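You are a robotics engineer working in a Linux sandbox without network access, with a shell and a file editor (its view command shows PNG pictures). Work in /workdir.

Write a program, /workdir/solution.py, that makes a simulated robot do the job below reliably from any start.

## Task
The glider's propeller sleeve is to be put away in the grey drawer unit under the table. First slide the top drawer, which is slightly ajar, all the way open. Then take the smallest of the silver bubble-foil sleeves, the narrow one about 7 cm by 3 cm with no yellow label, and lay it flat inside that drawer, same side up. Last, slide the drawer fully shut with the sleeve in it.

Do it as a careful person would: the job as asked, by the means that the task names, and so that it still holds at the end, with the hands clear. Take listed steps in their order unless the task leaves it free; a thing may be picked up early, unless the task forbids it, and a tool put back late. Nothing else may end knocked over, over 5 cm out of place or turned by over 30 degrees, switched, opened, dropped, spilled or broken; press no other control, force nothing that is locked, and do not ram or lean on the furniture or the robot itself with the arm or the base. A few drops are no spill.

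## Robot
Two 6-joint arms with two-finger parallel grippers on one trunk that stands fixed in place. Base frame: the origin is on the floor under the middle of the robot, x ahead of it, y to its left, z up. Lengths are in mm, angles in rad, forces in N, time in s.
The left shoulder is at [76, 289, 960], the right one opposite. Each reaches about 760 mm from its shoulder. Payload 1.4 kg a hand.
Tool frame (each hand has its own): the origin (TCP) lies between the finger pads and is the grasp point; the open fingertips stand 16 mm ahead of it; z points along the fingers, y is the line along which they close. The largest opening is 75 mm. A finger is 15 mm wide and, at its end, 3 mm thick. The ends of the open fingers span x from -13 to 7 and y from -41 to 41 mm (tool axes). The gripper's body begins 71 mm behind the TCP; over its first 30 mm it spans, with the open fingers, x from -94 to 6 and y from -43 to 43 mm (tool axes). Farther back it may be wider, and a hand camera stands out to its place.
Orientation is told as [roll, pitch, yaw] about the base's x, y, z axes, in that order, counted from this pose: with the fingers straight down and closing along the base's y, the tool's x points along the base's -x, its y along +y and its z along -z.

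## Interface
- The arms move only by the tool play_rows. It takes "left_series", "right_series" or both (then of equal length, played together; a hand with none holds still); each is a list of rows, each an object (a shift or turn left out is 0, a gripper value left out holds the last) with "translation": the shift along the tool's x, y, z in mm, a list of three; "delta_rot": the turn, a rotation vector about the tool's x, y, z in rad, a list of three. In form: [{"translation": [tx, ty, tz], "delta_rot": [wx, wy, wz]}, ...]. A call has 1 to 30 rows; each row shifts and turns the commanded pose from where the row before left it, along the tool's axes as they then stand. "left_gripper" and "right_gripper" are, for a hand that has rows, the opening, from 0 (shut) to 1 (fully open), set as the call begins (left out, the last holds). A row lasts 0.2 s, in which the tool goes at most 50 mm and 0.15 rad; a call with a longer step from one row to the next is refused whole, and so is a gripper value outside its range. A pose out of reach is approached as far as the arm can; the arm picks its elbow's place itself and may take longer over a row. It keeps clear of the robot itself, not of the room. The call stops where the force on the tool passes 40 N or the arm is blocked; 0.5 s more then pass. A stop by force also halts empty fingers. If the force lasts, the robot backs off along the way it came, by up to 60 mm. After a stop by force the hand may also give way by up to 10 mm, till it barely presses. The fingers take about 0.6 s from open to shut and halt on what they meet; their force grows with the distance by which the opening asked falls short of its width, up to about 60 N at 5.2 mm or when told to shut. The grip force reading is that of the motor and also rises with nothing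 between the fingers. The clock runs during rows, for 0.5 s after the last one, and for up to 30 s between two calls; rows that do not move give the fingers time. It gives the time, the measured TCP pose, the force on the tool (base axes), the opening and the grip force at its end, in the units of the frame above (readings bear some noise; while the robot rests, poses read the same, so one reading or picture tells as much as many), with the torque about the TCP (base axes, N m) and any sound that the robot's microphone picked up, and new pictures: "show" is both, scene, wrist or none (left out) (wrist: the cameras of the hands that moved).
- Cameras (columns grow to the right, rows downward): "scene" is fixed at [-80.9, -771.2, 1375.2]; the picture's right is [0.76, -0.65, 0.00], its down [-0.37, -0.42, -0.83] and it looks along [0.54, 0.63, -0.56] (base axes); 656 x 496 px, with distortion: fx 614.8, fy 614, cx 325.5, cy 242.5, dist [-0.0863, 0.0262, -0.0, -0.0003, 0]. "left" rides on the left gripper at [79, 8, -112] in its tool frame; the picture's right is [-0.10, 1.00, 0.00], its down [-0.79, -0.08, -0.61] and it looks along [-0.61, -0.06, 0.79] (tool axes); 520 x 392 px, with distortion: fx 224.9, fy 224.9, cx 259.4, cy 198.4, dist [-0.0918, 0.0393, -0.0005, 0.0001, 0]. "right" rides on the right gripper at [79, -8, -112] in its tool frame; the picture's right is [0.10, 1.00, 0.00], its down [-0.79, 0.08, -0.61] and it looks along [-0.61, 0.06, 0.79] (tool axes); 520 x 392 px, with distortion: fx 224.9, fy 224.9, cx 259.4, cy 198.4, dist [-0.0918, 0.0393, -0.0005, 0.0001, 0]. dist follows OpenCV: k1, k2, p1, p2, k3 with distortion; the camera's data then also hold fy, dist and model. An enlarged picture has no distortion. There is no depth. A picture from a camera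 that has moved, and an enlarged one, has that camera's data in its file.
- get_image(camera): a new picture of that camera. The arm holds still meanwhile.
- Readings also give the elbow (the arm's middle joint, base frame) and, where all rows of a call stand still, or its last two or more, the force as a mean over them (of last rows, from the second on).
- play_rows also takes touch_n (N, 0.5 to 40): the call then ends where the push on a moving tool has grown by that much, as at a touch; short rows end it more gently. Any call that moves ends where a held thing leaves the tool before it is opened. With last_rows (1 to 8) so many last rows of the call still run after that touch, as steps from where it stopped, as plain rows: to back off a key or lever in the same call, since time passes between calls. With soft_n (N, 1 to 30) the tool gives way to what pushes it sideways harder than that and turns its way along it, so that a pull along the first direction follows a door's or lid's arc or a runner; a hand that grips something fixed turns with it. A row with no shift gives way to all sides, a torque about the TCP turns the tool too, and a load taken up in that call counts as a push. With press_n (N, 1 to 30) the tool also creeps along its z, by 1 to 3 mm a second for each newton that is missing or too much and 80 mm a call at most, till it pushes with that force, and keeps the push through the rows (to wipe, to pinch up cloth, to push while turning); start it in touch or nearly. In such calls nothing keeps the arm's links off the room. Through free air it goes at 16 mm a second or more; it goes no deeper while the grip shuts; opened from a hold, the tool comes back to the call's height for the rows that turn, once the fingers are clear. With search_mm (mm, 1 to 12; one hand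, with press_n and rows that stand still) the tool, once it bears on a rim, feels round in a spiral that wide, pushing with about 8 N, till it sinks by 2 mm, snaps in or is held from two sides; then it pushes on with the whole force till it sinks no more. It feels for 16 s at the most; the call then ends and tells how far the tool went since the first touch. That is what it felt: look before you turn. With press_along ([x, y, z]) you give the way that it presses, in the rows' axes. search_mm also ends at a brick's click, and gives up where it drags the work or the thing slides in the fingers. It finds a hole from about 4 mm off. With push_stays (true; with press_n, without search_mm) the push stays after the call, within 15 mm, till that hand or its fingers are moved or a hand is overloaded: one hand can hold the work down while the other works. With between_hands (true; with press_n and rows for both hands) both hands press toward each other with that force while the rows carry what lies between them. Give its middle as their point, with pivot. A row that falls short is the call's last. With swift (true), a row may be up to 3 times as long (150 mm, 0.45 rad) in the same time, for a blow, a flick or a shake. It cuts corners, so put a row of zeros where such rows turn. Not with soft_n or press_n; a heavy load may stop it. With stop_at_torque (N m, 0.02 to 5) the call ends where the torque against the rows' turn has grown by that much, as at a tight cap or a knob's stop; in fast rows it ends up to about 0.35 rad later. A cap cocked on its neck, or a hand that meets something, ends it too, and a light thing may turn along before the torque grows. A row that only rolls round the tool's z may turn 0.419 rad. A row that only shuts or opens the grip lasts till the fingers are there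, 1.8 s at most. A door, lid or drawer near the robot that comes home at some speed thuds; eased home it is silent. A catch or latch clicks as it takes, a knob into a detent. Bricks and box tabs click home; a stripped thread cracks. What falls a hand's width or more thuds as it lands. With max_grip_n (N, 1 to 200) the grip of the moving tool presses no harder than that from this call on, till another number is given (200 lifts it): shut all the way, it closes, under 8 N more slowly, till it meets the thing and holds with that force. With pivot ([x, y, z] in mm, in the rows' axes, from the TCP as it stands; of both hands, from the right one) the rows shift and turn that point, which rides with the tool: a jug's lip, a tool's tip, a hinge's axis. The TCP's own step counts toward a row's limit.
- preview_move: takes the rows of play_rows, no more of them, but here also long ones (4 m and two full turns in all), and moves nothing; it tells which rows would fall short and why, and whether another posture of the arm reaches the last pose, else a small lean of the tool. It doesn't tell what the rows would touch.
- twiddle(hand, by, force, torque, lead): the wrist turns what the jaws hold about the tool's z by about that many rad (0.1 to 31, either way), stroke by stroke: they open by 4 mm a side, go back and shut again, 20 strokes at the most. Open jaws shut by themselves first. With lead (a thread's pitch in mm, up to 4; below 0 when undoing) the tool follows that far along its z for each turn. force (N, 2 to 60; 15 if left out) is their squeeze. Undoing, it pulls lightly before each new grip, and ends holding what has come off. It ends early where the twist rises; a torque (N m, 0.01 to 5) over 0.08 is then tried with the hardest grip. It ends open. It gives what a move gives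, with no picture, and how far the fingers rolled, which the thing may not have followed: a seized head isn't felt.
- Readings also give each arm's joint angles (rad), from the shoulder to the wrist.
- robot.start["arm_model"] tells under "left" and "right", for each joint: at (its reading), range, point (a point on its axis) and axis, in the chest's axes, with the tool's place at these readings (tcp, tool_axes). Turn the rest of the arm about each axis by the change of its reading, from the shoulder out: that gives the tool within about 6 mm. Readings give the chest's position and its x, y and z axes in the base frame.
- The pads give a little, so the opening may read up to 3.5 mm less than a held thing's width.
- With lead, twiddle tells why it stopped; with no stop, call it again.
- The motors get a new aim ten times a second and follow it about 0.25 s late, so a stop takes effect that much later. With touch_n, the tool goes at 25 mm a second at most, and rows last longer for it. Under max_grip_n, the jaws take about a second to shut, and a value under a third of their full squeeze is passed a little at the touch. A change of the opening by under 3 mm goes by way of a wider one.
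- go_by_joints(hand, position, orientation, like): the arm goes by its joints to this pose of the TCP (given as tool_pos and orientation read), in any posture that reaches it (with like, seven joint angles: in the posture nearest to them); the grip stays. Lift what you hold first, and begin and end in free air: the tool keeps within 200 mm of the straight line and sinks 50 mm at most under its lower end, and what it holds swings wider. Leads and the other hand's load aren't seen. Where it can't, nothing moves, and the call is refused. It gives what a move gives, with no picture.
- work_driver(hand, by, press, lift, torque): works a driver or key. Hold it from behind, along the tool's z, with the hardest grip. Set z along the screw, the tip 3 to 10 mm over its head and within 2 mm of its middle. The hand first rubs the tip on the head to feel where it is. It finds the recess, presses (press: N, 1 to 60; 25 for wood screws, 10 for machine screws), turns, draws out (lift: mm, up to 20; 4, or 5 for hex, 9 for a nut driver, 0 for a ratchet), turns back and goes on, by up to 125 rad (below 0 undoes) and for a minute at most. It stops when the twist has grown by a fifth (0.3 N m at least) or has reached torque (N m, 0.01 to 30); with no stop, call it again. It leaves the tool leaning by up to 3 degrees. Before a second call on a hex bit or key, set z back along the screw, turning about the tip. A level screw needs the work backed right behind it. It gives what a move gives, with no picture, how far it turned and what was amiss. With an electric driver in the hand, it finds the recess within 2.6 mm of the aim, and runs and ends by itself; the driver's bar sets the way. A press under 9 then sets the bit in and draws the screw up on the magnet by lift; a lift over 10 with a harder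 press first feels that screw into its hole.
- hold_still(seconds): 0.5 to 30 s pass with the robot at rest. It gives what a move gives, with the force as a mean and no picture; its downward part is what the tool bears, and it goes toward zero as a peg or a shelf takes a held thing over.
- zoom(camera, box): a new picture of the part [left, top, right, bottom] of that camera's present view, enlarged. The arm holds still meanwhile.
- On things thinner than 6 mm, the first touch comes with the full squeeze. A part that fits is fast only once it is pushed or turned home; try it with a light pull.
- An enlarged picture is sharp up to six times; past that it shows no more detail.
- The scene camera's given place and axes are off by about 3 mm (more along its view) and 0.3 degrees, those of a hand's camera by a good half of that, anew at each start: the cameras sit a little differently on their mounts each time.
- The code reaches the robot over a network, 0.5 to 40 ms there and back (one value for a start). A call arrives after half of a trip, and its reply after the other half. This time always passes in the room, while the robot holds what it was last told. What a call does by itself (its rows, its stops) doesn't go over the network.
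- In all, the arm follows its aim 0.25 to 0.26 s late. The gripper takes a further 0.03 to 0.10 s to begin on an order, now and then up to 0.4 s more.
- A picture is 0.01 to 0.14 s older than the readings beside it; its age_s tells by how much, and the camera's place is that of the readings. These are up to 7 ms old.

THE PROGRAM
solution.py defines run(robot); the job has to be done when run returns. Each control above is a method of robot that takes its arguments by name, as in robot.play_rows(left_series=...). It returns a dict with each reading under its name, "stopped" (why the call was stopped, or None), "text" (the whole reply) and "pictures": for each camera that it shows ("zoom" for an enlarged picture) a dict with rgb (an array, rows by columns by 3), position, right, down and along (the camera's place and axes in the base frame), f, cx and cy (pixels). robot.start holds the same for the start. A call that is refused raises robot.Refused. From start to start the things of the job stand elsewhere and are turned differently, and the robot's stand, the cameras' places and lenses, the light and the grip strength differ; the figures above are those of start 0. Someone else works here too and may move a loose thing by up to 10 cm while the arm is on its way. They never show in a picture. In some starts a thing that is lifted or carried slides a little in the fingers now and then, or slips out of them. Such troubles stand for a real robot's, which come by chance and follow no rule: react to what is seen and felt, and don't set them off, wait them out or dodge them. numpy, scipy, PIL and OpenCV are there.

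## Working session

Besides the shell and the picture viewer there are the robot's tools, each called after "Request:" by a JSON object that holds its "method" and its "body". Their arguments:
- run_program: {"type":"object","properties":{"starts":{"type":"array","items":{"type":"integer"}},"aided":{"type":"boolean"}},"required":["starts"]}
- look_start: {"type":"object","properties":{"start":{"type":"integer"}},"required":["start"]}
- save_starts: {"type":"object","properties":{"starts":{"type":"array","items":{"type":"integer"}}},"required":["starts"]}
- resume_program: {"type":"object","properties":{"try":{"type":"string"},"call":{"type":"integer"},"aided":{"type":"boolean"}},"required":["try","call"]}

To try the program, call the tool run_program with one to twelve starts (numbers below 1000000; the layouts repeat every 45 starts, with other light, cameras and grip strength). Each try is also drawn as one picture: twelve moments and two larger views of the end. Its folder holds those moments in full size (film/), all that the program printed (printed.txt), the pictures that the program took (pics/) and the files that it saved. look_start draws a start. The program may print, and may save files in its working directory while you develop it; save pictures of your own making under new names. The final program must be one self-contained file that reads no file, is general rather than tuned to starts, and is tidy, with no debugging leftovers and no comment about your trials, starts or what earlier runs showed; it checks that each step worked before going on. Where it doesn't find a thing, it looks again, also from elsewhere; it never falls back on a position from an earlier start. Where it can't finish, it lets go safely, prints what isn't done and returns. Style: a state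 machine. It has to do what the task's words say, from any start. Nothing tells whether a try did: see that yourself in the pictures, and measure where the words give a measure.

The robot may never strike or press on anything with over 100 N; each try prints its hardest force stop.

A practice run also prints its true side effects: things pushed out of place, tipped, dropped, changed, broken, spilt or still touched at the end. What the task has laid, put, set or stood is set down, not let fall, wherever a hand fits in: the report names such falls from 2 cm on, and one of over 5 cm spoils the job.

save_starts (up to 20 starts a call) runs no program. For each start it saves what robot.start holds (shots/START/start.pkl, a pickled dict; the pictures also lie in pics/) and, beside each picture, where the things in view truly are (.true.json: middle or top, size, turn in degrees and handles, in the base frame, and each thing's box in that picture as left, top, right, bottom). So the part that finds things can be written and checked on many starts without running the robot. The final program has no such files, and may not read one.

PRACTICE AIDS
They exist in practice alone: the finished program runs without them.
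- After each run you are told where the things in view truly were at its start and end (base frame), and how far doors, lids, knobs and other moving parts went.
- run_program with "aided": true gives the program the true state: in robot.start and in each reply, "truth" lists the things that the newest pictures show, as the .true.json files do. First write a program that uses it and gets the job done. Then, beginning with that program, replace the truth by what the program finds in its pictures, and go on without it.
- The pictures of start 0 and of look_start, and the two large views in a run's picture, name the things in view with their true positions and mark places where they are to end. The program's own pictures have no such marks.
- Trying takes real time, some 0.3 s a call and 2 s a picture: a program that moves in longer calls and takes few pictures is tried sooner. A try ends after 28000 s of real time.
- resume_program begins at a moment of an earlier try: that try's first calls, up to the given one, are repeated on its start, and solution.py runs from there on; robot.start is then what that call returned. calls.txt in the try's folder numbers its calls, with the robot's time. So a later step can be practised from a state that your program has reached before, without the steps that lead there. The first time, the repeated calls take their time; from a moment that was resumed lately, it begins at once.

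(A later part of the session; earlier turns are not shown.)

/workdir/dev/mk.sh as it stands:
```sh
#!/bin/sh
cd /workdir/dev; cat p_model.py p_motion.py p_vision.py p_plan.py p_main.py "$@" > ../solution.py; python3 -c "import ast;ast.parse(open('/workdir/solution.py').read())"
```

```bash
cd /workdir/dev && cat p_vision.py
```

```text
# -------------------------------------------------------------------------------------- vision

def project(picture, points):
    """Pixel places of base-frame points; nan for those behind the camera or far out of view."""
    ray = np.asarray(points, float) - picture["position"]
    depth = ray @ picture["along"]
    depth = np.where(depth > 5, depth, np.nan)
    x, y = ray @ picture["right"] / depth, ray @ picture["down"] / depth
    r2 = np.where(x * x + y * y < 3, x * x + y * y, np.nan)
    k1, k2, p1, p2, k3 = picture.get("dist", np.zeros(5))
    gain = 1 + r2 * (k1 + r2 * (k2 + r2 * k3))
    u = x * gain + 2 * p1 * x * y + p2 * (r2 + 2 * x * x)
    v = y * gain + 2 * p2 * x * y + p1 * (r2 + 2 * y * y)
    return np.stack([picture["f"] * u + picture["cx"], picture.get("fy", picture["f"]) * v + picture["cy"]], -1)


def sample(picture, points, image=None):
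    """The picture's values at a 2-D array of points, and which of the points are in view."""
    image = picture["rgb"].astype(np.float32) if image is None else image
    uv = np.nan_to_num(project(picture, points), nan=-9).astype(np.float32)
    seen = (uv >= 0).all(-1) & (uv[..., 0] <= image.shape[1] - 1) & (uv[..., 1] <= image.shape[0] - 1)
    if "blind" in picture:
        seen &= cv2.remap(picture["blind"], uv[..., 0], uv[..., 1], cv2.INTER_NEAREST) == 0
    return cv2.remap(image, uv[..., 0], uv[..., 1], cv2.INTER_LINEAR), seen


def plane(xs, ys, z):
    """A map of points on a level plane: x runs down the rows, y along the columns."""
    x, y = np.meshgrid(xs, ys, indexing="ij")
    return np.stack([x, y, np.full_like(x, z, dtype=float)], -1)


def yellowness(rgb):
    return np.maximum(np.minimum(rgb[..., 0], 1.35 * rgb[..., 1]) - rgb[..., 2], 0).astype(np.float32)


def find_corner(picture):
    """The front left corner of the cardboard-covered table top, roughly: (Desk, strength)."""
    yellow = yellowness(picture["rgb"].astype(np.float32))
    yellow = np.clip(yellow / np.percentile(yellow, 90), 0.35, 1)
    xs, ys = np.arange(200, 1300, 8.0), np.arange(-900, 900, 8.0)
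    best = (0.0, None)
    for yaw in degrees(-75, 75, 2.5):
        axes = turn(UP, yaw)
        value, seen = sample(picture, plane(xs, ys, TABLE_Z) @ axes.T, yellow)

        def mean(rows, columns):
            """Mean over a rectangle whose place is counted in cells from each cell."""
            def total(a):
                sums = cv2.integral(np.pad(a.astype(np.float32), 80))
                i, j = np.ogrid[80:80 + len(xs), 80:80 + len(ys)]
                return (sums[i + rows[1], j + columns[1]] - sums[i + rows[0], j + columns[1]]
                        - sums[i + rows[1], j + columns[0]] + sums[i + rows[0], j + columns[0]])
            count = total(seen)
            return np.where(count > 20, total(value * seen) / np.maximum(count, 1), np.nan)

        front = mean((0, 4), (-70, 0)) - mean((-4, 0), (-70, 0))
        left = mean((0, 32), (-4, 0)) - mean((0, 32), (0, 4))
        inside = mean((0, 32), (-60, 0)) - mean((-24, -8), (-60, 0))
        score = np.nan_to_num(np.maximum(front, 0) * np.maximum(left, 0) * np.maximum(inside, 0))
        i, j = np.unravel_index(score.argmax(), score.shape)
        if score[i, j] > best[0]:
            origin = axes @ [xs[i] - 4 - TABLE_FRONT, ys[j] - 4 - TABLE_LEFT, 0]
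            best = (score[i, j], Desk(origin, yaw))
    return best[1], best[0]


def edge_points(picture, points):
    """Along each row of points, which runs off the table top: the column where the top ends."""
    rgb, seen = sample(picture, points)
    bright = cv2.GaussianBlur(np.log(rgb[..., 0] + rgb[..., 1] + 20), (0, 0), 1.2)
    drop = bright[:, :-4] - bright[:, 4:]
    yellow = yellowness(rgb)[:, :-4]
    drop *= (yellow > 0.55 * np.median(yellow[:, :10])) & seen[:, :-4] & seen[:, 4:]
    strong = drop > np.maximum(0.6 * drop.max(1, keepdims=True), 0.08)
    peak = strong & (drop >= np.roll(drop, 1, 1)) & (drop >= np.roll(drop, -1, 1))
    rows = np.flatnonzero(peak.any(1))
    return rows, peak.argmax(1)[rows] + 2.0


def consensus_line(t, s, slopes):
    """The line s = a + b t that the most points lie on: a, b and how many do."""
    if len(t) < 8:
        return 0.0, 0.0, 0
    rest = s - slopes[:, None] * t
    near = np.abs(rest[:, :, None] - rest[:, None, :]) < 2.5
    i, j = np.unravel_index(near.sum(-1).argmax(), rest.shape)
    on = near[i, j]
    b, a = np.polyfit(t[on], s[on], 1) if len(slopes) > 1 else (slopes[0], rest[0, on].mean())
    return a, b, int(on.sum())


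def find_desk(picture):
    """The desk frame from the table top's front and left edges, or None."""
    desk, strength = find_corner(picture)
    if strength < 0.004:
        return None
    for reach in (45, 20):
        across = np.arange(-reach, reach + 1.0)
        along = np.arange(TABLE_LEFT - 900, TABLE_LEFT - 15, 6.0)
        rows, at = edge_points(picture, desk.to_base(plane(TABLE_FRONT - across, along, TABLE_Z).swapaxes(0, 1)))
        shift, slope, front_count = consensus_line(along[rows], reach - at, np.linspace(-0.08, 0.08, 65))
        yaw = desk.yaw - np.arctan(slope)
        desk = Desk(desk.to_base([TABLE_FRONT + shift, 0, 0]) - TABLE_FRONT * level(yaw), yaw)
        along = np.arange(TABLE_FRONT + 10, TABLE_FRONT + 280, 4.0)
        rows, at = edge_points(picture, desk.to_base(plane(along, TABLE_LEFT + across, TABLE_Z)))
        shift, _, left_count = consensus_line(along[rows], at - reach, np.zeros(1))
        desk = Desk(desk.to_base([0, shift, 0]), yaw)
    return desk if front_count >= 35 and left_count >= 15 else None


def hide_arms(picture, arms):
    """Mark the part of a scene picture that the arms cover."""
    blind = np.zeros(picture["rgb"].shape[:2], np.uint8)
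    for arm in arms:
        p, R, centres, radii = forward(arm.hand, inverse(arm.hand, arm.p, arm.R)[0])
        spheres = np.vstack(hand_spheres(arm.width))
        centres, radii = np.vstack([centres, p + spheres[:, :3] @ R.T]), np.r_[radii, spheres[:, 3]] + 16
        sizes = picture["f"] * radii / ((centres - picture["position"]) @ picture["along"])
        for middle, size in zip(project(picture, centres), sizes):
            if np.isfinite(middle).all():
                cv2.circle(blind, middle.round().astype(int).tolist(), int(size), 1, -1)
    return dict(picture, blind=blind)


def hide_hand(picture, arm):
    """Mark the part of a hand camera's picture that its own fingers and gripper cover."""
    blind = np.zeros(picture["rgb"].shape[:2], np.uint8)
    for side in (-1, 1):
        corners = [(x, side * (arm.width / 2 + y), z) for z, xs, ys in ((18, (-7, 8), (-2, 5)), (-58, (-50, 12), (-2, 30)))
                   for x in xs for y in ys]
        outline = project(picture, arm.p + np.array(corners) @ arm.R.T)
        cv2.fillConvexPoly(blind, cv2.convexHull(outline.round().astype(np.int32)), 1)
    blind[int(project(picture, arm.p - 52 * arm.R[:, 2])[1]):] = 1
    return dict(picture, blind=blind)


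def patch(desk, low, high, z):
    """A map of base-frame points over a level rectangle of the desk frame and a rim round it."""
    xs, ys = (np.arange(low[k] - RIM * CELL, high[k] + (RIM + 1) * CELL, CELL) for k in (0, 1))
    return desk.to_base(plane(xs, ys, z))


def blur(values, seen, size):
    """The mean of the seen values round each cell, within about size mm."""
    weight = seen.astype(np.float32)
    return (cv2.GaussianBlur(values * weight, (0, 0), size / CELL)
            / (cv2.GaussianBlur(weight, (0, 0), size / CELL) + 1e-3))


def distance_to(mask):
    """How far each cell is from the nearest marked one."""
    return np.minimum(cv2.distanceTransform((~mask).astype(np.uint8), cv2.DIST_L2, 5), 1e4) * CELL


def glitter(rgb, seen):
    """How much the brightness varies within a few millimetres of each cell."""
    light = np.log(rgb.sum(-1) + 30)
    return np.sqrt(np.maximum(blur(light ** 2, seen, 3) - blur(light, seen, 3) ** 2, 0))


def greyness(rgb, seen):
    """0 for the colour of the cardboard, which has to fill much of the map, and 1 for grey."""
    smooth = cv2.GaussianBlur(rgb, (0, 0), 1.2 / CELL)
    blueness = smooth[..., 2] / (smooth[..., 0] + 1)
    cardboard = np.percentile(blueness[seen], 25)
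    return np.clip(((blueness - cardboard) / max(1 - cardboard, 0.2) - 0.12) / 0.25, 0, 1)


def match_sleeve(picture, desk, points, likeness, seen, clutter):
    """Where a patch of the sleeve's size has most likeness (0 to 1) and least clutter round it: Sighting."""
    offsets = plane(*[np.arange(-36, 37) * CELL] * 2, 0)[..., :2]
    sight = (points[len(points) // 2, points.shape[1] // 2] - picture["position"]) @ desk.axes
    smear = np.clip(sight[:2] / sight[2] * SLEEVE_HEIGHT / 2, -25, 25)
    weight = seen.astype(np.float32)
    inner = np.pad(np.ones(np.subtract(seen.shape, 2 * RIM), bool), RIM)
    best = None
    for angle in degrees(0, 172.5, 7.5):
        half_axes = turn(UP, angle)[:2, :2] * [SLEEVE_LENGTH / 2, SLEEVE_WIDTH / 2]
        shape = half_axes @ half_axes.T + np.outer(smear, smear)

        def within(margin):
            return dot(offsets @ np.linalg.inv(shape + margin ** 2 * np.eye(2)), offsets) < 1

        def mean(values, kernel):
            kernel = (kernel / kernel.sum()).astype(np.float32)
            share = cv2.filter2D(weight, -1, kernel, borderType=cv2.BORDER_CONSTANT)
            total = cv2.filter2D(np.float32(values) * weight, -1, kernel, borderType=cv2.BORDER_CONSTANT)
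            return total / np.maximum(share, 0.05), share

        inside, share = mean(likeness, within(0))
        around, known = mean(clutter, within(25) & ~within(10))
        score = (inside - 1.3 * around) * np.clip(share / 0.85, 0, 1) - 0.4 * np.maximum(0.85 - known, 0)
        score[~inner] = -1
        cell = np.unravel_index(score.argmax(), score.shape)
        if best is None or score[cell] > best.score:
            best = Sighting(score[cell], points[cell], desk.yaw + angle, picture["position"])
    return best


def find_on_table(picture, desk, low, high):
    """The sleeve between these corners (desk frame): a small grey, glittering thing on cardboard."""
    low, high = np.maximum(low[:2], [TABLE_FRONT - 15, -900]), np.minimum(high[:2], [900, TABLE_LEFT + 15])
    points = patch(desk, low, high, TABLE_Z + SLEEVE_HEIGHT / 2)
    rgb, seen = sample(picture, points)
    if seen.sum() < 1500:
        return None
    grey = greyness(rgb, seen)
    light = np.log(rgb.sum(-1) + 30)
    dim = np.median(light[seen & (grey < 0.5)]) - blur(light, seen, 4)
    likeness = grey * np.clip((0.65 - dim) / 0.3, 0, 1) * np.clip(glitter(rgb, seen) / 0.08, 0.3, 1)
    return match_sleeve(picture, desk, points, likeness, seen, likeness)


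def find_from_close_by(picture, desk, low, high):
    """As find_on_table, for a hand's camera: its height is unsure, so the sleeve's size in the picture sets it."""
    found = find_on_table(picture, desk, low, high)
    if found is None or found.score < 0.4:
        return found
    local = desk.to_local(found.centre)
    points = patch(desk, local - 40, local + 40, local[2])
    rgb, seen = sample(picture, points)
    grey = cv2.morphologyEx(np.uint8((greyness(rgb, seen) > 0.5) & seen), cv2.MORPH_CLOSE, np.ones((3, 3)))
    labels = cv2.connectedComponents(grey)[1]
    middle = labels[np.linalg.norm(points - found.centre, axis=-1) < 12]
    blob = labels == np.bincount(middle, minlength=2)[1:].argmax() + 1
    if blob.sum() < 100:
        return found
    ray = points[blob].mean(0) - found.eye
    area, flank = blob.sum() * CELL ** 2, SLEEVE_FLANK * np.ptp(points[blob] @ np.cross(ray, UP)) / -ray[2]
    scale = (flank + np.sqrt(flank ** 2 + 4 * area * SLEEVE_AREA)) / (2 * area)
    partly_hidden = (blob & (distance_to(~seen) < 2.5)).sum() > 3
    scale = np.clip(scale, 0.6, 1.0 if partly_hidden else 1.5)
    raised = dict(picture, position=found.eye - (scale - 1) * ray[2] * UP)
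    local = desk.to_local(found.eye + scale * ray)
    return find_on_table(raised, desk, local - 18, local + 18)


def fuse(close, far):
    """One sighting from a hand camera's and the scene camera's: a flat view tells range poorly."""
    if close is None or far is None or np.linalg.norm(close.centre - far.centre) > 50:
        return close or far
    ray = close.centre - close.eye
    ahead = unit(ray * [1, 1, 0])
    doubt = (0.7 * dot(ray, ahead) / ray[2]) ** 2
    return close._replace(centre=close.centre + doubt / (doubt + 1) * dot(far.centre - close.centre, ahead) * ahead)


def find_ridge(picture, middle, along, across, is_bar):
    """How far from middle, along across, the bright handle bar or wall top runs; None if none is seen.

    The bar is darker on both sides; the wall only on its outer side, the one against across.
    """
    t, s = np.arange(-50, 51, 2.0)[:, None, None], np.arange(-56, 82)[None, :, None]
    best = (0.1, None)
    for slope in np.linspace(-0.12, 0.12, 9):
        rgb, seen = sample(picture, middle + t * along + (s + slope * t) * across)
        count = seen.sum(0)
        light = np.where(count > 8, (np.log(rgb[..., 2] + 10) * seen).sum(0) / np.maximum(count, 1), np.nan)
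        flank = np.convolve(light, np.ones(5) / 5, "same")
        for k in range(16, 97):
            core = light[k - 5:k + 6].mean()
            if is_bar:
                steps = core - flank[k - 10], core - flank[k + 10:k + 35].max()
                score = 2 * min(steps) + 0.5 * max(steps)
            else:
                score = core - flank[k - 10] + 0.5 * min(core - flank[k + 10], 0.2) - 0.012 * abs(k - 56)
            if score > best[0]:
                best = (score, k - 56.0)
    return best[1]


def floor_map(picture, desk, low, high):
    """The drawer's floor between these corners: points, which are seen, their colour and darkness."""
    points = patch(desk, low, high, FLOOR_Z + 4)
    rgb, seen = sample(picture, points)
    smooth = np.where(seen, blur(np.log(rgb[..., 1] + 10), seen, 1.5), 0).astype(np.float32)
    disc = cv2.getStructuringElement(cv2.MORPH_ELLIPSE, (31, 31))
    return points, seen, rgb, cv2.morphologyEx(smooth, cv2.MORPH_BLACKHAT, disc) * seen


def find_free_spots(picture, desk, slid):
    """Points of the open drawer's floor with room for the sleeve, and how much room each has."""
    points, seen, rgb, dark = floor_map(picture, desk, (FLOOR_X[0] - slid, -FLOOR_HALF), (0, FLOOR_HALF))
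    local = desk.to_local(points)
    inside = (np.abs(local[..., 1]) < FLOOR_HALF) & (local[..., 0] > FLOOR_X[0] - slid)
    white = rgb[..., 1] + 10 > 0.3 * np.percentile(rgb[..., 1] * seen + 10, 95)
    room = np.minimum(distance_to(~inside | (dark > 0.35)), 1.4 * distance_to(~(seen & white)))
    free = ((room > 52) & (local[..., 0] < TABLE_FRONT - 85))[::14, ::14]
    return points[::14, ::14][free] - 4 * UP, room[::14, ::14][free]


def find_in_drawer(picture, desk, low, high):
    """The sleeve between these corners (desk frame) with its bubbles up: a grey, speckled patch by itself."""
    points, seen, rgb, dark = floor_map(picture, desk, low, high)
    along_x, along_y = np.gradient(np.log(rgb[..., 1] + 10))
    xx, xy, yy = (blur(a, seen, 4) for a in (along_x ** 2, along_x * along_y, along_y ** 2))
    speckle = np.sqrt(np.maximum((xx + yy) / 2 - np.hypot((xx - yy) / 2, xy), 0))
    redness = blur(np.log((rgb[..., 0] + 10) / (rgb[..., 1] + 10)), seen, 1.5)
    redness -= np.median(redness[seen]) if seen.any() else 0
    other = distance_to(seen & ((redness > 0.5) | (redness < -0.2) | (blur(dark, seen, 3) > 1.05))) < 8
    likeness = np.clip((speckle - 0.015) / 0.015, 0, 1) * np.clip((blur(dark, seen, 2.5) - 0.08) / 0.15, 0, 1) * ~other
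    return match_sleeve(picture, desk, points, likeness, seen, np.maximum(likeness, 2 * other))


def true_turn(picture, desk):
    """The small rotation (base frame) that sets a hand camera's picture square with the room's straight edges."""
    grey = np.clip(64 * np.log(picture["rgb"].mean(-1) / 6 + 1), 0, 255).astype(np.uint8)
    lines = cv2.createLineSegmentDetector().detect(grey)[0]
    if lines is None:
        return np.eye(3)
    ends = lines.reshape(-1, 2, 2).astype(float)
    length = np.linalg.norm(ends[:, 0] - ends[:, 1], axis=-1)
    column, row = np.clip(ends.mean(1), 0, np.array(grey.shape[::-1]) - 1).astype(int).T
    keep = (length > 14) & (cv2.dilate(picture["blind"], np.ones((13, 13)))[row, column] == 0)
    if keep.sum() < 8:
        return np.eye(3)
    lens = np.array([[picture["f"], 0, picture["cx"]], [0, picture["fy"], picture["cy"]], [0, 0, 1]])
    flat = cv2.undistortPoints(ends[keep].reshape(-1, 1, 2), lens, np.array(picture["dist"])).reshape(-1, 2, 2)
    rays = flat @ np.array([picture["right"], picture["down"]]) + picture["along"]
    normals, weight = unit(np.cross(rays[:, 0], rays[:, 1])) @ desk.axes, np.minimum(length[keep], 90) / 30
    turns = np.stack(grid(*[degrees(-11, 11, 1)] * 3), -1)
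    misses = np.abs(normals + np.cross(turns[:, None], normals)).min(-1)
    rotation = Rotation.from_rotvec(turns[(np.exp(-(misses / 0.02) ** 2) @ weight - 60 * dot(turns, turns)).argmax()])
    for spread in (0.025, 0.018, 0.012, 0.012):
        turned = rotation.apply(normals)
        axes = np.eye(3)[np.abs(turned).argmin(-1)]
        miss, slope = dot(turned, axes), np.cross(turned, axes)
        trust = slope.T * weight * np.exp(-(miss / spread) ** 2)
        rotation = Rotation.from_rotvec(-np.linalg.solve(trust @ slope + 0.1 * np.eye(3), trust @ miss)) * rotation
    return desk.axes @ rotation.as_matrix() @ desk.axes.T


def straighten(picture, desk, arm):
    """A hand camera's picture with the hand's true attitude, and the height that goes with it."""
    rotation = true_turn(picture, desk)
    axes = {name: rotation @ picture[name] for name in ("right", "down", "along")}
    tcp = arm.p + UP * ((rotation - np.eye(3)) @ arm.R @ [30, 0, 110])
    return dict(picture, position=tcp + rotation @ (picture["position"] - arm.p), tcp=tcp, turned=rotation, **axes)
```

```bash
cd /workdir/dev && cat p_plan.py
```

```text
# ------------------------------------------------------------------------------------ planning

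def room_for(desk, hand, p, R, opening, slid, fingers=False):
    """The arm's clearance at tool poses, counting little reach to spare as little room too."""
    q, slack = inverse(hand, p, np.broadcast_to(R, p.shape + (3,)))
    reached = (slack > 2) & (joint_margin(q) > 0.06)
    room = np.full(reached.shape, -100.0)
    room[reached] = desk.clearance(hand, q[reached], opening, np.broadcast_to(slid, room.shape)[reached], fingers)
    return np.minimum(room, 9 + slack)


def drawer_holds(kind):
    """Ways to take the shut drawer, in the desk frame: TCP, tool axes, cost; and the opening."""
    if kind == "handle":
        y, pitch, roll, swing = grid([-40, 0, 40], degrees(35, 65, 10), degrees(-90, 90, 180), degrees(-30, 30, 15))
        R = attitude(0.0, pitch, roll) @ turn([0, 1, 0], swing)
        p = np.stack([0 * y, y, 0 * y + HANDLE_Z], -1)
        return p, R, 0.3 * np.abs(y) + 50 * np.abs(swing) + 60 * np.abs(pitch - 1), 36.0
    if kind == "wall":
        x, y, heading, pitch = grid(np.arange(105, 490, 25.0), [-WALL_Y, WALL_Y], [0, np.pi], degrees(60, 120, 10))
        p = np.stack([x, y, 0 * x + WALL_TOP - 15], -1)
        return p, attitude(heading, pitch), 30 + 30 * np.abs(pitch - np.pi / 2) + np.maximum(180 - x, 0) ** 2 / 40, 66.0
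    y, heading, pitch, roll = grid([-210, -160, 160, 210], degrees(-30, 30, 15), degrees(25, 65, 10),
                                   degrees(-90, 90, 45))
    R = attitude(heading, pitch, roll)
    p = np.stack([0 * y + PANEL_X[0] - 4, y, 0 * y + HANDLE_Z + 5], -1) - TIP * R[..., 2]
    return p, R, 60 * np.abs(heading) + 30 * np.abs(pitch - 0.6), 0.0


def plan_stroke(desk, slid, goal, kinds, busy_hand, missed):
    """The hold that moves the drawer farthest from slid toward goal (both: how far it is out).

    Places where the hand has missed its hold are shunned.
    """
    way = np.sign(goal - slid) if abs(goal - slid) > 1 else np.sign(goal - TRAVEL / 2)
    stations = np.r_[np.arange(slid, goal, 20 * way), goal, goal + 15 * way]
    best = None
    for kind, hand in itertools.product(kinds, HANDS):
        p, R, cost, opening = drawer_holds(kind)
        p, R = desk.to_base(p), desk.axes @ R
        back = -STAND_OFF * (desk.inward + 0 * p if kind == "panel" else R[..., 2])
        if kind == "panel":
            back = 0.5 * back
        start = p - slid * desk.inward
        cost = cost + sum(100 * (np.linalg.norm(start - place, axis=-1) < 35) for place in missed)
        room = np.minimum(room_for(desk, hand, start, R, opening, slid),
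                          room_for(desk, hand, start + back, R, opening, slid))
        for k in np.flatnonzero(room > 12):
            along = p[k] - stations[:, None] * desk.inward
            rooms = np.minimum.accumulate(room_for(desk, hand, along, R[k], opening, stations))
            can_end = (rooms > 12) & (room_for(desk, hand, along + back[k], R[k], opening, stations) > 12)
            last = bool(can_end[-2] and rooms[-1] > 6) and (kind == "panel" or goal > 0)
            ends = np.flatnonzero(can_end & (np.abs(stations - goal) > 50))
            if not last and len(ends) < 3:
                continue
            end = -2 if last else ends[-1]
            score = (abs(stations[end] - slid) + 100 * last - cost[k] + 3 * min(room[k], rooms[end], 35)
                     + 20 * (hand == busy_hand))
            if best is None or score > best.score:
                best = Stroke(score, kind, hand, start[k], R[k], back[k], opening, stations[end], last)
    if best is None:
        raise Trouble("no hold on the drawer is in reach")
    return best


def resting(point, R):
    """The TCP at which the fingertips stand on the level surface at this point."""
    lowest = np.minimum(-6 * R[..., 2, 0], 7 * R[..., 2, 0])
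    return point - TIP * R[..., 2] - lowest[..., None] * UP


def plan_look(desk, hand, targets, slid):
    """Tool poses, best first, from which the hand's camera sees the targets past the fingertips."""
    middle = targets.mean(0)
    swing, pitch, roll, distance = grid(degrees(-90, 90, 15), degrees(40, 130, 10), degrees(-90, 90, 90),
                                        [220, 280, 340, 400])
    R = attitude(heading_of(middle - arm_root(hand)) + swing, pitch, roll)
    sight = R @ unit(CAMERA_ALONG - 0.45 * CAMERA_DOWN)
    eye = middle - distance[:, None] * sight
    rays = (targets - eye[:, None]) @ R
    depth = np.maximum(rays @ CAMERA_ALONG, 1)
    covered = (np.abs(rays[..., 1]) < 1.05 * depth) & (np.abs(rays @ CAMERA_DOWN / depth + 0.49) < 0.37)
    score = covered.mean(1) - 1.2 * sight[:, 2] - distance / 1500 - 0.05 * np.abs(roll)
    p = eye - R @ CAMERA
    clear = np.flatnonzero(room_for(desk, hand, p, R, FULL_OPENING, slid, fingers=True) > 25)
    return [(score[k], p[k], R[k]) for k in clear[np.argsort(-score[clear])]]


def plan_grasp(desk, sleeve, slid, flattest, offsets=(-8, 0, 8)):
    """The best grasp across the sleeve, or None. Jaws that close askew turn it into line."""
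    skew, flip, pitch, off = grid(degrees(-42, 42, 6), [0, np.pi], degrees(flattest, 110, 4), offsets)
    heading = sleeve.axis + flip + skew
    R = attitude(heading, pitch)
    ahead = 9 * np.cos(pitch)[:, None] * level(heading)
    p = resting(sleeve.centre - SLEEVE_HEIGHT / 2 * UP + off[:, None] * level(sleeve.axis) + ahead, R)
    cost = (35 * np.abs(skew) + 50 * skew ** 2 + 0.8 * np.abs(off) + 10 * np.abs(pitch - 1.4)
            + 50 * np.maximum(0.95 - pitch, 0))
    opening = FULL_OPENING if sleeve.centre[2] > TABLE_Z else 56.0
    best = None
    for hand in HANDS:
        room = room_for(desk, hand, p, R, opening, slid)
        clear = room > 12
        for rise in (18, LIFT):
            above = room_for(desk, hand, p[clear] + rise * UP, R[clear], opening, slid, fingers=True)
            room[clear] = np.minimum(room[clear], above + 4)
        score = np.where(room > 12, 1.5 * np.minimum(room, 28) - cost, -np.inf)
        k = score.argmax()
        if np.isfinite(score[k]) and (best is None or score[k] > best.score):
            eye_height = (p[k] + R[k] @ CAMERA - sleeve.centre)[2]
            rise = max(HOVER, 150 * np.tan(min(0.42, pitch[k] + 0.02)) - eye_height)
            best = Touch(score[k], hand, p[k], R[k], rise, opening, None)
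    return best


def plan_rake(desk, sleeve, slid, share):
    """Where to set the shut fingertips down behind the sleeve, and the pull that brings it nearer; or None.

    With a share under 1 they come down on its far slope instead of on the table.
    """
    lengths = np.arange(0, 171, 10.0)
    swing, pitch, roll = grid(degrees(-30, 30, 10), degrees(28, 58, 6), np.radians([-105, -90, -75, 0, 75, 90, 105]))
    best = None
    for way in level(degrees(0, 345, 15)):
        goals = sleeve.centre + lengths[:, None] * way
        x, y, _ = desk.to_local(goals).T
        far = np.min([np.linalg.norm((goals - arm_root(hand))[:, :2], axis=-1) for hand in HANDS], 0)
        allowed = ((x >= min(TABLE_FRONT + 45, x[0])) & (x < max(x[0], 120)) & (y <= max(TABLE_LEFT - 50, y[0]))
                   & (far < far[0] - 25))
        loss = np.maximum(far - 590, 0) + 0.25 * lengths + 0.3 * np.maximum(TABLE_FRONT + 70 - x, 0)
        if not allowed.any():
            continue
        n = np.where(allowed, loss, np.inf).argmin()
        lengthwise = abs(dot(way, level(sleeve.axis)))
        extent = np.hypot(SLEEVE_LENGTH * lengthwise, SLEEVE_WIDTH * np.sqrt(1 - lengthwise ** 2)) / 2
        start = sleeve.centre - SLEEVE_HEIGHT / 2 * UP - share * (extent + 16) * way
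        pull = (lengths[n] + 8 * share) * way
        for hand in HANDS:
            heading = heading_of(sleeve.centre - arm_root(hand)) + swing
            R = attitude(heading, pitch, roll)
            p = resting(start, R)
            room = np.min([room_for(desk, hand, p + t * pull, R, 0, slid) for t in (0, 0.5, 1)], 0)
            trailing = -dot(level(heading), way)
            score = np.minimum(room, 25) + 10 * trailing - loss[n] - 40 * lengthwise ** 2
            score[(room < 11) | (trailing < -0.1)] = -np.inf
            k = score.argmax()
            if np.isfinite(score[k]) and (best is None or score[k] > best.score):
                best = Touch(score[k], hand, p[k], R[k], HOVER, 0.0, pull)
    return best


def plan_touch(desk, sleeve, slid):
    """The surest next move: a steep grasp, else raking the sleeve nearer, else a flat grasp; or None."""
    if sleeve.centre[2] < TABLE_Z:
        return plan_grasp(desk, sleeve, slid, 46)
    return (plan_grasp(desk, sleeve, slid, 46) or plan_rake(desk, sleeve, slid, 1.0)
            or plan_grasp(desk, sleeve, slid, 14) or plan_rake(desk, sleeve, slid, 0.6)
            or plan_grasp(desk, sleeve, slid, 10, (-26, -17, 17, 26)) or plan_rake(desk, sleeve, slid, 0.2))


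def blend(poses, step=20.0):
    """Points and tool axes along the straight lines through the poses."""
    points, axes = [], []
    for (p0, R0), (p1, R1) in zip(poses, poses[1:]):
        twist = Rotation.from_matrix(R0.T @ R1).as_rotvec()
        t = np.linspace(0, 1, 2 + int(max(np.linalg.norm(p1 - p0) / step, np.linalg.norm(twist) / 0.1)))[:, None]
        points.append(p0 + t * (p1 - p0))
        axes.append(R0 @ Rotation.from_rotvec(t * twist).as_matrix())
    return np.vstack(points), np.vstack(axes)


def plan_carry(desk, grasp, sleeve, spots, space, slid, margin):
    """Poses that take the held sleeve low across the table and down onto one of the free spots."""
    heading, tilt = heading_of(grasp.R[:, 1]) - np.pi / 2, np.arctan2(-grasp.R[2, 2], -grasp.R[2, 0])
    ends = (sleeve.centre - grasp.p + np.outer([-0.5, 0, 0.5], SLEEVE_LENGTH * level(heading))) @ grasp.R * [1, 0, 1]

    def is_clear(poses):
        p, R = blend(poses)
        p = within_reach(grasp.hand, p, R)
        return (desk.gap(p[:, None] + ends @ np.swapaxes(R, 1, 2), slid).min() > 2 * margin
                and room_for(desk, grasp.hand, p, R, 25, slid, fingers=True).min() > margin)

    lifted = (grasp.p + LIFT * UP, grasp.R)
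    here = desk.to_local(lifted[0])
    leads = [[lifted]]
    if here[2] > TABLE_Z:
        y, swing, pitch = grid(np.clip(here[1], -150, [110, 150, 190, 260, 330]), degrees(-75, 75, 15),
                               degrees(14, 110, 8))
        R = attitude(heading + swing, pitch)
        on, off = (desk.to_base(np.stack([0 * y + x, y, 0 * y + here[2]], -1))
                   for x in (min(here[0], TABLE_FRONT + 20), TABLE_FRONT - 55))
        room = np.minimum(*(room_for(desk, grasp.hand, p, R, 25, slid, fingers=True) for p in (on, off)))
        cost = 20 * np.abs(swing) + 40 * np.abs(pitch - tilt) + 0.3 * y - np.minimum(room, 30)
        leads = ([lifted, (on[i], R[i]), (off[i], R[i])] for i in np.argsort(cost) if room[i] > margin + 3)
        leads = list(itertools.islice(filter(is_clear, leads), 6))
    k, swing, pitch = grid(np.arange(len(spots)), degrees(-90, 90, 15), np.maximum(tilt + degrees(-24, 24, 8), 0.84))
    R = attitude(heading + swing, pitch)
    p = resting(spots[k], R) * UP + (spots[k] - R @ ends[1]) * (1 - UP)
    room = np.minimum(*(room_for(desk, grasp.hand, p + rise * UP, R, 50, slid) for rise in (0, 90)))
    cost = (150 * np.abs(pitch - tilt) + 10 * np.abs(swing) - 2 * np.minimum(room, 35) - 2 * np.minimum(space[k], 75)
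            + 0.05 * np.linalg.norm(p - grasp.p, axis=-1))
    for i in [i for i in np.argsort(cost) if room[i] > margin + 3][:100]:
        for lead, drop in itertools.product(leads, (60, 130, 0)):
            height = max(here[2] - drop - p[i, 2], 60)
            way = [(p[i] + height * UP, R[i]), (p[i] + 45 * UP, R[i])]
            if is_clear(lead[-1:] + way):
                return lead[1:] + way + [(p[i], R[i])]
    return None
```

```bash
cd /workdir/dev && ./mk.sh dbg.py aid.py && ls /workdir/runs | tail -8; grep -n "STOP\|stopped" /workdir/runs/025_start33/log.txt | head; grep -n "stopped" /workdir/runs/025_start33/calls.txt | head
```

```text
024_start8
025_start2
025_start26
025_start32
025_start33
025_start35
025_start4
025_start41
```

Request:
{"method": "run_program", "body": {"starts": [90,93,97,99,100,101,102,103,104,106,107,108], "aided": true}}

```text
start 90: the program ran to its end; ended at 182 s after 122 calls; force stops 0; side effects: none; picture: runs/026_start90/film.png
truly, at the start (base frame, mm): top table drawer unit drawer middle [837.0, -140.0, 588.0], slid to 40.0 (shut 0.0, open 445.0); padded propeller sleeve middle [661.0, 233.0, 804.0], turned -7.0 degrees
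truly, at the end (base frame, mm): top table drawer unit drawer middle [877.0, -140.0, 588.0], slid to 0.0 (shut 0.0, open 445.0); padded propeller sleeve middle [936.0, 17.0, 583.0], turned -6.0 degrees
truly, parts that move: top table drawer unit drawer slides from 0 (shut) to 445 (open) mm: 40 at the start, 0 to 445 on the way, 0 at the end; second table drawer unit drawer slides from 0 (shut) to 445 (open) mm: 0 at the start, 0 to 0 on the way, 0 at the end; third table drawer unit drawer slides from 0 (shut) to 445 (open) mm: 0 at the start, 0 to 0 on the way, 0 at the end; throttle stick turns from -28 (shut) to 28 (open) degrees: -28 at the start, -28 to -28 on the way, -28 at the end; transmitter power switch slides from 0 (shut) to 12 (open) mm: 0 at the start, 0 to 0 on the way, 0 at the end; rate switch turns from -18 (shut) to 18 (open) degrees: -18 at the start, -18 to -18 on the way, -18 at the end; aileron stick turns from -28 (shut) to 28 (open) degrees: -0 at the start, -0 to -0 on the way, -0 at the end; flap switch turns from -18 (shut) to 18 (open) degrees: -18 at the start, -18 to -18 on the way, -18 at the end
! surv open2 [short]2 open insp find appr touc pick lay_ chec shut3 <click> fini

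start 93: the program ran to its end; ended at 148 s after 98 calls; force stops 0; side effects: none; picture: runs/026_start93/film.png
truly, at the start (base frame, mm): top table drawer unit drawer middle [797.0, 387.0, 588.0], slid to 40.0 (shut 0.0, open 445.0); padded propeller sleeve middle [555.0, 489.0, 804.0], turned -66.0 degrees
truly, at the end (base frame, mm): top table drawer unit drawer middle [825.0, 415.0, 588.0], slid to 0.0 (shut 0.0, open 445.0); padded propeller sleeve middle [781.0, 533.0, 583.0], turned -97.0 degrees; vice screw bar middle [-230.0, 414.0, 896.0], turned to -0.0 degrees (shut 0.0, open 200.0)
truly, parts that move: top table drawer unit drawer slides from 0 (shut) to 445 (open) mm: 40 at the start, 0 to 445 on the way, 0 at the end; vice screw bar turns from 0 (shut) to 200 (open) degrees: -0 at the start, -0 to -0 on the way, -0 at the end; second table drawer unit drawer slides from 0 (shut) to 445 (open) mm: 0 at the start, 0 to 0 on the way, 0 at the end; third table drawer unit drawer slides from 0 (shut) to 445 (open) mm: 0 at the start, 0 to 0 on the way, 0 at the end; calibrate button slides from 0 (shut) to 2 (open) mm: -0 at the start, -0 to -0 on the way, -0 at the end; aileron stick turns from -28 (shut) to 28 (open) degrees: -0 at the start, -0 to -0 on the way, -0 at the end; transmitter power switch slides from 0 (shut) to 12 (open) mm: 0 at the start, 0 to 0 on the way, 0 at the end; throttle stick turns from -28 (shut) to 28 (open) degrees: -28 at the start, -28 to -28 on the way, -28 at the end
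! surv open insp find appr touc appr touc pick lay_ chec shut2 <click> fini

start 97: the program ran to its end; ended at 161 s after 94 calls; force stops 1, the hardest at 40 N; side effects: none; picture: runs/026_start97/film.png
truly, at the start (base frame, mm): top table drawer unit drawer middle [691.0, 210.0, 588.0], slid to 40.0 (shut 0.0, open 445.0); padded propeller sleeve middle [489.0, 324.0, 804.0], turned 60.0 degrees; calibrate button middle [597.0, 413.0, 842.0], slid to -0.0 (shut 0.0, open 2.0); aileron stick middle [628.0, 458.0, 854.0], turned to -0.0 degrees (shut -28.0, open 28.0); radio transmitter middle [618.0, 519.0, 826.0], turned -45.0 degrees; throttle stick middle [551.0, 522.0, 851.0], turned to -28.0 degrees (shut -28.0, open 28.0); transmitter power switch middle [591.0, 501.0, 849.0], slid to 0.0 (shut 0.0, open 12.0); flap switch middle [664.0, 472.0, 855.0], turned to -18.0 degrees (shut -18.0, open 18.0)
truly, at the end (base frame, mm): top table drawer unit drawer middle [719.0, 238.0, 588.0], slid to 0.0 (shut 0.0, open 445.0); padded propeller sleeve middle [656.0, 324.0, 583.0], turned 61.0 degrees
truly, parts that move: top table drawer unit drawer slides from 0 (shut) to 445 (open) mm: 40 at the start, 0 to 427.2 on the way, 0 at the end; calibrate button slides from 0 (shut) to 2 (open) mm: -0 at the start, -0 to -0 on the way, -0 at the end; aileron stick turns from -28 (shut) to 28 (open) degrees: -0 at the start, -0 to -0 on the way, -0 at the end; throttle stick turns from -28 (shut) to 28 (open) degrees: -28 at the start, -28 to -28 on the way, -28 at the end; transmitter power switch slides from 0 (shut) to 12 (open) mm: 0 at the start, 0 to 0 on the way, 0 at the end; flap switch turns from -18 (shut) to 18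 (open) degrees: -18 at the start, -18 to -18 on the way, -18 at the end; second table drawer unit drawer slides from 0 (shut) to 445 (open) mm: 0 at the start, 0 to 0 on the way, 0 at the end; third table drawer unit drawer slides from 0 (shut) to 445 (open) mm: 0 at the start, 0 to 0 on the way, 0 at the end
! surv open [STOP the force on the] insp find appr touc appr touc pick lay_ chec shut2 <click> fini

start 99: the program ran to its end; ended at 163 s after 107 calls; force stops 0; side effects: none; picture: runs/026_start99/film.png
truly, at the start (base frame, mm): top table drawer unit drawer middle [787.0, -90.0, 588.0], slid to 40.0 (shut 0.0, open 445.0); padded propeller sleeve middle [607.0, 190.0, 804.0], turned -34.0 degrees
truly, at the end (base frame, mm): top table drawer unit drawer middle [491.0, -90.0, 588.0], slid to 336.0 (shut 0.0, open 445.0); padded propeller sleeve middle [550.0, 42.0, 583.0], turned -35.0 degrees; top table drawer unit drawer inside top [552.0, -90.0, 578.0], turned -90.0 degrees
truly, parts that move: top table drawer unit drawer slides from 0 (shut) to 445 (open) mm: 40 at the start, 39.9 to 445 on the way, 336 at the end; second table drawer unit drawer slides from 0 (shut) to 445 (open) mm: 0 at the start, 0 to 0 on the way, 0 at the end; third table drawer unit drawer slides from 0 (shut) to 445 (open) mm: 0 at the start, 0 to 0 on the way, 0 at the end; calibrate button slides from 0 (shut) to 2 (open) mm: -0 at the start, -0 to -0 on the way, -0 at the end; throttle stick turns from -28 (shut) to 28 (open) degrees: -28 at the start, -28 to -28 on the way, -28 at the end; transmitter power switch slides from 0 (shut) to 12 (open) mm: 0 at the start, 0 to 0 on the way, 0 at the end; aileron stick turns from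 -28 (shut) to 28 (open) degrees: -0 at the start, -0 to -0 on the way, -0 at the end; rate switch turns from -18 (shut) to 18 (open) degrees: -18 at the start, -18 to -18 on the way, -18 at the end
Stopped: no clear way for the arm. Not done: shut the drawer.
! surv open4 insp find appr touc pick lay_ chec shut2 [short]

start 100: the program ran to its end; ended at 180 s after 99 calls; force stops 0; side effects: none; picture: runs/026_start100/film.png
truly, at the start (base frame, mm): top table drawer unit drawer middle [726.0, 387.0, 588.0], slid to 40.0 (shut 0.0, open 445.0); padded propeller sleeve middle [488.0, 492.0, 804.0], turned 107.0 degrees; calibrate button middle [632.0, 590.0, 842.0], slid to -0.0 (shut 0.0, open 2.0); throttle stick middle [586.0, 699.0, 851.0], turned to -28.0 degrees (shut -28.0, open 28.0); radio transmitter middle [654.0, 696.0, 826.0], turned -45.0 degrees; transmitter power switch middle [626.0, 677.0, 849.0], slid to 0.0 (shut 0.0, open 12.0); aileron stick middle [663.0, 635.0, 854.0], turned to -0.0 degrees (shut -28.0, open 28.0)
truly, at the end (base frame, mm): top table drawer unit drawer middle [755.0, 415.0, 588.0], slid to 0.0 (shut 0.0, open 445.0); padded propeller sleeve middle [725.0, 541.0, 583.0], turned 88.0 degrees
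truly, parts that move: top table drawer unit drawer slides from 0 (shut) to 445 (open) mm: 40 at the start, 0 to 445 on the way, 0 at the end; calibrate button slides from 0 (shut) to 2 (open) mm: -0 at the start, -0 to -0 on the way, -0 at the end; throttle stick turns from -28 (shut) to 28 (open) degrees: -28 at the start, -28 to -28 on the way, -28 at the end; transmitter power switch slides from 0 (shut) to 12 (open) mm: 0 at the start, 0 to 0 on the way, 0 at the end; aileron stick turns from -28 (shut) to 28 (open) degrees: -0 at the start, -0 to -0 on the way, -0 at the end; second table drawer unit drawer slides from 0 (shut) to 445 (open) mm: 0 at the start, 0 to 0 on the way, 0 at the end; third table drawer unit drawer slides from 0 (shut) to 445 (open) mm: 0 at the start, 0 to 0 on the way, 0 at the end; flap switch turns from -18 (shut) to 18 (open) degrees: -18 at the start, -18 to -18 on the way, -18 at the end
! surv open [short] open insp find appr touc pick lay_ chec shut2 <click> fini [short]

start 101: the program ran to its end; ended at 188 s after 106 calls; force stops 0; side effects: none; picture: runs/026_start101/film.png
truly, at the start (base frame, mm): top table drawer unit drawer middle [634.0, -337.0, 588.0], slid to 40.0 (shut 0.0, open 445.0); padded propeller sleeve middle [637.0, -86.0, 804.0], turned 43.0 degrees; shrink tube offcut middle [434.0, -865.0, 801.0], turned -125.0 degrees
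truly, at the end (base frame, mm): top table drawer unit drawer middle [663.0, -366.0, 588.0], slid to 0.0 (shut 0.0, open 445.0); padded propeller sleeve middle [818.0, -345.0, 583.0], turned 41.0 degrees
truly, parts that move: top table drawer unit drawer slides from 0 (shut) to 445 (open) mm: 40 at the start, 0 to 445 on the way, 0 at the end; second table drawer unit drawer slides from 0 (shut) to 445 (open) mm: 0 at the start, 0 to 0 on the way, 0 at the end; third table drawer unit drawer slides from 0 (shut) to 445 (open) mm: 0 at the start, 0 to 0 on the way, 0 at the end; calibrate button slides from 0 (shut) to 2 (open) mm: -0 at the start, -0 to -0 on the way, -0 at the end; aileron stick turns from -28 (shut) to 28 (open) degrees: -0 at the start, -0 to -0 on the way, -0 at the end; transmitter power switch slides from 0 (shut) to 12 (open) mm: 0 at the start, 0 to 0 on the way, 0 at the end; throttle stick turns from -28 (shut) to 28 (open) degrees: -28 at the start, -28 to -28 on the way, -28 at the end; flap switch turns from -18 (shut) to 18 (open) degrees: -18 at the start, -18 to -18 on the way, -18 at the end
! surv open2 insp find appr touc2 pick lay_ chec shut2 <click> fini

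start 102: the program ran to its end; ended at 188 s after 117 calls; force stops 0; side effects: none; picture: runs/026_start102/film.png
truly, at the start (base frame, mm): top table drawer unit drawer middle [726.0, 387.0, 588.0], slid to 40.0 (shut 0.0, open 445.0); padded propeller sleeve middle [452.0, 485.0, 804.0], turned -149.0 degrees
truly, at the end (base frame, mm): top table drawer unit drawer middle [754.0, 416.0, 588.0], slid to 0.0 (shut 0.0, open 445.0); padded propeller sleeve middle [679.0, 550.0, 583.0], turned -151.0 degrees
truly, parts that move: top table drawer unit drawer slides from 0 (shut) to 445 (open) mm: 40 at the start, 0 to 445 on the way, 0 at the end; second table drawer unit drawer slides from 0 (shut) to 445 (open) mm: 0 at the start, 0 to 0 on the way, 0 at the end; calibrate button slides from 0 (shut) to 2 (open) mm: -0 at the start, -0 to -0 on the way, -0 at the end; third table drawer unit drawer slides from 0 (shut) to 445 (open) mm: 0 at the start, 0 to 0 on the way, 0 at the end; throttle stick turns from -28 (shut) to 28 (open) degrees: -28 at the start, -28 to -28 on the way, -28 at the end; aileron stick turns from -28 (shut) to 28 (open) degrees: -0 at the start, -0 to -0 on the way, -0 at the end; transmitter power switch slides from 0 (shut) to 12 (open) mm: 0 at the start, 0 to 0 on the way, 0 at the end; flap switch turns from -18 (shut) to 18 (open) degrees: -18 at the start, -18 to -18 on the way, -18 at the end
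! surv open2 [short]2 open insp find appr touc pick lay_ chec shut2 <click> fini

start 103: the program ran to its end; ended at 187 s after 121 calls; force stops 0; side effects: none; picture: runs/026_start103/film.png
truly, at the start (base frame, mm): top table drawer unit drawer middle [837.0, 60.0, 588.0], slid to 40.0 (shut 0.0, open 445.0); padded propeller sleeve middle [663.0, 337.0, 804.0], turned -40.0 degrees
truly, at the end (base frame, mm): top table drawer unit drawer middle [877.0, 60.0, 588.0], slid to 0.0 (shut 0.0, open 445.0)
truly, parts that move: top table drawer unit drawer slides from 0 (shut) to 445 (open) mm: 40 at the start, 0 to 445 on the way, 0 at the end; second table drawer unit drawer slides from 0 (shut) to 445 (open) mm: 0 at the start, 0 to 0 on the way, 0 at the end; third table drawer unit drawer slides from 0 (shut) to 445 (open) mm: 0 at the start, 0 to 0 on the way, 0 at the end; calibrate button slides from 0 (shut) to 2 (open) mm: -0 at the start, -0 to -0 on the way, -0 at the end; throttle stick turns from -28 (shut) to 28 (open) degrees: -28 at the start, -28 to -28 on the way, -28 at the end; transmitter power switch slides from 0 (shut) to 12 (open) mm: 0 at the start, 0 to 0 on the way, 0 at the end; aileron stick turns from -28 (shut) to 28 (open) degrees: -0 at the start, -0 to -0 on the way, -0 at the end; rate switch turns from -18 (shut) to 18 (open) degrees: -18 at the start, -18 to -18 on the way, -18 at the end
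! surv open2 [short]2 open insp find appr touc pick lay_ chec shut2 <click> fini

start 104: the program ran to its end; ended at 208 s after 120 calls; force stops 0; side effects: none; picture: runs/026_start104/film.png
truly, at the start (base frame, mm): top table drawer unit drawer middle [762.0, 352.0, 588.0], slid to 40.0 (shut 0.0, open 445.0); padded propeller sleeve middle [598.0, 327.0, 804.0], turned 110.0 degrees
truly, at the end (base frame, mm): top table drawer unit drawer middle [790.0, 380.0, 588.0], slid to 0.0 (shut 0.0, open 445.0); padded propeller sleeve middle [862.0, 248.0, 583.0], turned 118.0 degrees; vice screw bar middle [-265.0, 378.0, 896.0], turned to -0.0 degrees (shut 0.0, open 200.0)
truly, parts that move: top table drawer unit drawer slides from 0 (shut) to 445 (open) mm: 40 at the start, 0 to 445 on the way, 0 at the end; vice screw bar turns from 0 (shut) to 200 (open) degrees: -0 at the start, -0 to -0 on the way, -0 at the end; second table drawer unit drawer slides from 0 (shut) to 445 (open) mm: 0 at the start, 0 to 0 on the way, 0 at the end; calibrate button slides from 0 (shut) to 2 (open) mm: -0 at the start, -0 to -0 on the way, -0 at the end; third table drawer unit drawer slides from 0 (shut) to 445 (open) mm: 0 at the start, 0 to 0 on the way, 0 at the end; aileron stick turns from -28 (shut) to 28 (open) degrees: -0 at the start, -0 to -0 on the way, -0 at the end; servo tester switch slides from 0 (shut) to 12 (open) mm: 0 at the start, 0 to 0 on the way, 0 at the end; flap switch turns from -18 (shut) to 18 (open) degrees: -18 at the start, -18 to -18 on the way, -18 at the end
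! surv open2 [short] insp find appr touc pick appr2 touc pick lay_ chec shut2 <click> fini

start 106: the program ran to its end; ended at 205 s after 138 calls; force stops 0; side effects: none; picture: runs/026_start106/film.png
truly, at the start (base frame, mm): top table drawer unit drawer middle [787.0, -90.0, 588.0], slid to 40.0 (shut 0.0, open 445.0); padded propeller sleeve middle [613.0, 144.0, 804.0], turned 40.0 degrees
truly, at the end (base frame, mm): top table drawer unit drawer middle [827.0, -90.0, 588.0], slid to 0.0 (shut 0.0, open 445.0); padded propeller sleeve middle [868.0, 59.0, 583.0], turned 22.0 degrees; vice screw bar middle [80.0, 655.0, 896.0], turned to -0.0 degrees (shut 0.0, open 200.0); vice jaw middle [80.0, 730.0, 920.0], slid to -0.0 (shut 0.0, open 80.0)
truly, parts that move: top table drawer unit drawer slides from 0 (shut) to 445 (open) mm: 40 at the start, 0 to 445 on the way, 0 at the end; vice screw bar turns from 0 (shut) to 200 (open) degrees: -0 at the start, -0 to -0 on the way, -0 at the end; vice jaw slides from 0 (shut) to 80 (open) mm: -0 at the start, -0 to -0 on the way, -0 at the end; second table drawer unit drawer slides from 0 (shut) to 445 (open) mm: 0 at the start, 0 to 0 on the way, 0 at the end; third table drawer unit drawer slides from 0 (shut) to 445 (open) mm: 0 at the start, 0 to 0 on the way, 0 at the end; calibrate button slides from 0 (shut) to 2 (open) mm: -0 at the start, -0 to -0 on the way, -0 at the end; aileron stick turns from -28 (shut) to 28 (open) degrees: -0 at the start, -0 to -0 on the way, -0 at the end; throttle stick turns from -28 (shut) to 28 (open) degrees: -28 at the start, -28 to -28 on the way, -28 at the end
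! surv open4 insp find appr touc pick lay_ chec shut4 <click> fini

start 107: the program ran to its end; ended at 172 s after 92 calls; force stops 0; side effects: none; picture: runs/026_start107/film.png
truly, at the start (base frame, mm): top table drawer unit drawer middle [705.0, -267.0, 588.0], slid to 40.0 (shut 0.0, open 445.0); padded propeller sleeve middle [731.0, 3.0, 804.0], turned 46.0 degrees; hex driver middle [441.0, -837.0, 804.0], turned 119.0 degrees
truly, at the end (base frame, mm): top table drawer unit drawer middle [734.0, -295.0, 588.0], slid to 0.0 (shut 0.0, open 445.0); padded propeller sleeve middle [847.0, -256.0, 583.0], turned 48.0 degrees
truly, parts that move: top table drawer unit drawer slides from 0 (shut) to 445 (open) mm: 40 at the start, 0 to 445 on the way, 0 at the end; second table drawer unit drawer slides from 0 (shut) to 445 (open) mm: 0 at the start, 0 to 0 on the way, 0 at the end; third table drawer unit drawer slides from 0 (shut) to 445 (open) mm: 0 at the start, 0 to 0 on the way, 0 at the end; calibrate button slides from 0 (shut) to 2 (open) mm: -0 at the start, -0 to -0 on the way, -0 at the end; throttle stick turns from -28 (shut) to 28 (open) degrees: -28 at the start, -28 to -28 on the way, -28 at the end; aileron stick turns from -28 (shut) to 28 (open) degrees: -0 at the start, -0 to -0 on the way, -0 at the end; transmitter power switch slides from 0 (shut) to 12 (open) mm: 0 at the start, 0 to 0 on the way, 0 at the end; flap switch turns from -18 (shut) to 18 (open) degrees: -18 at the start, -18 to -18 on the way, -18 at the end
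! surv open insp find appr touc rake appr touc pick lay_ chec shut2 <click> fini

start 108: the program ran to its end; ended at 175 s after 96 calls; force stops 0; side effects: none; picture: runs/026_start108/film.png
truly, at the start (base frame, mm): top table drawer unit drawer middle [635.0, -337.0, 588.0], slid to 40.0 (shut 0.0, open 445.0); padded propeller sleeve middle [573.0, -180.0, 804.0], turned 167.0 degrees
truly, at the end (base frame, mm): top table drawer unit drawer middle [663.0, -366.0, 588.0], slid to 0.0 (shut 0.0, open 445.0)
truly, parts that move: top table drawer unit drawer slides from 0 (shut) to 445 (open) mm: 40 at the start, 0 to 445 on the way, 0 at the end; second table drawer unit drawer slides from 0 (shut) to 445 (open) mm: 0 at the start, 0 to 0 on the way, 0 at the end; third table drawer unit drawer slides from 0 (shut) to 445 (open) mm: 0 at the start, 0 to 0 on the way, 0 at the end; calibrate button slides from 0 (shut) to 2 (open) mm: -0 at the start, -0 to -0 on the way, -0 at the end; servo tester switch slides from 0 (shut) to 12 (open) mm: 0 at the start, 0 to 0 on the way, 0 at the end; aileron stick turns from -28 (shut) to 28 (open) degrees: -0 at the start, -0 to -0 on the way, -0 at the end; servo tester knob turns from -70 (shut) to 70 (open) degrees: 0 at the start, 0 to 0 on the way, 0 at the end; flap switch turns from -18 (shut) to 18 (open) degrees: -18 at the start, -18 to -18 on the way, -18 at the end
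! surv open2 insp find appr touc pick lay_ chec shut2 <click> fini
```

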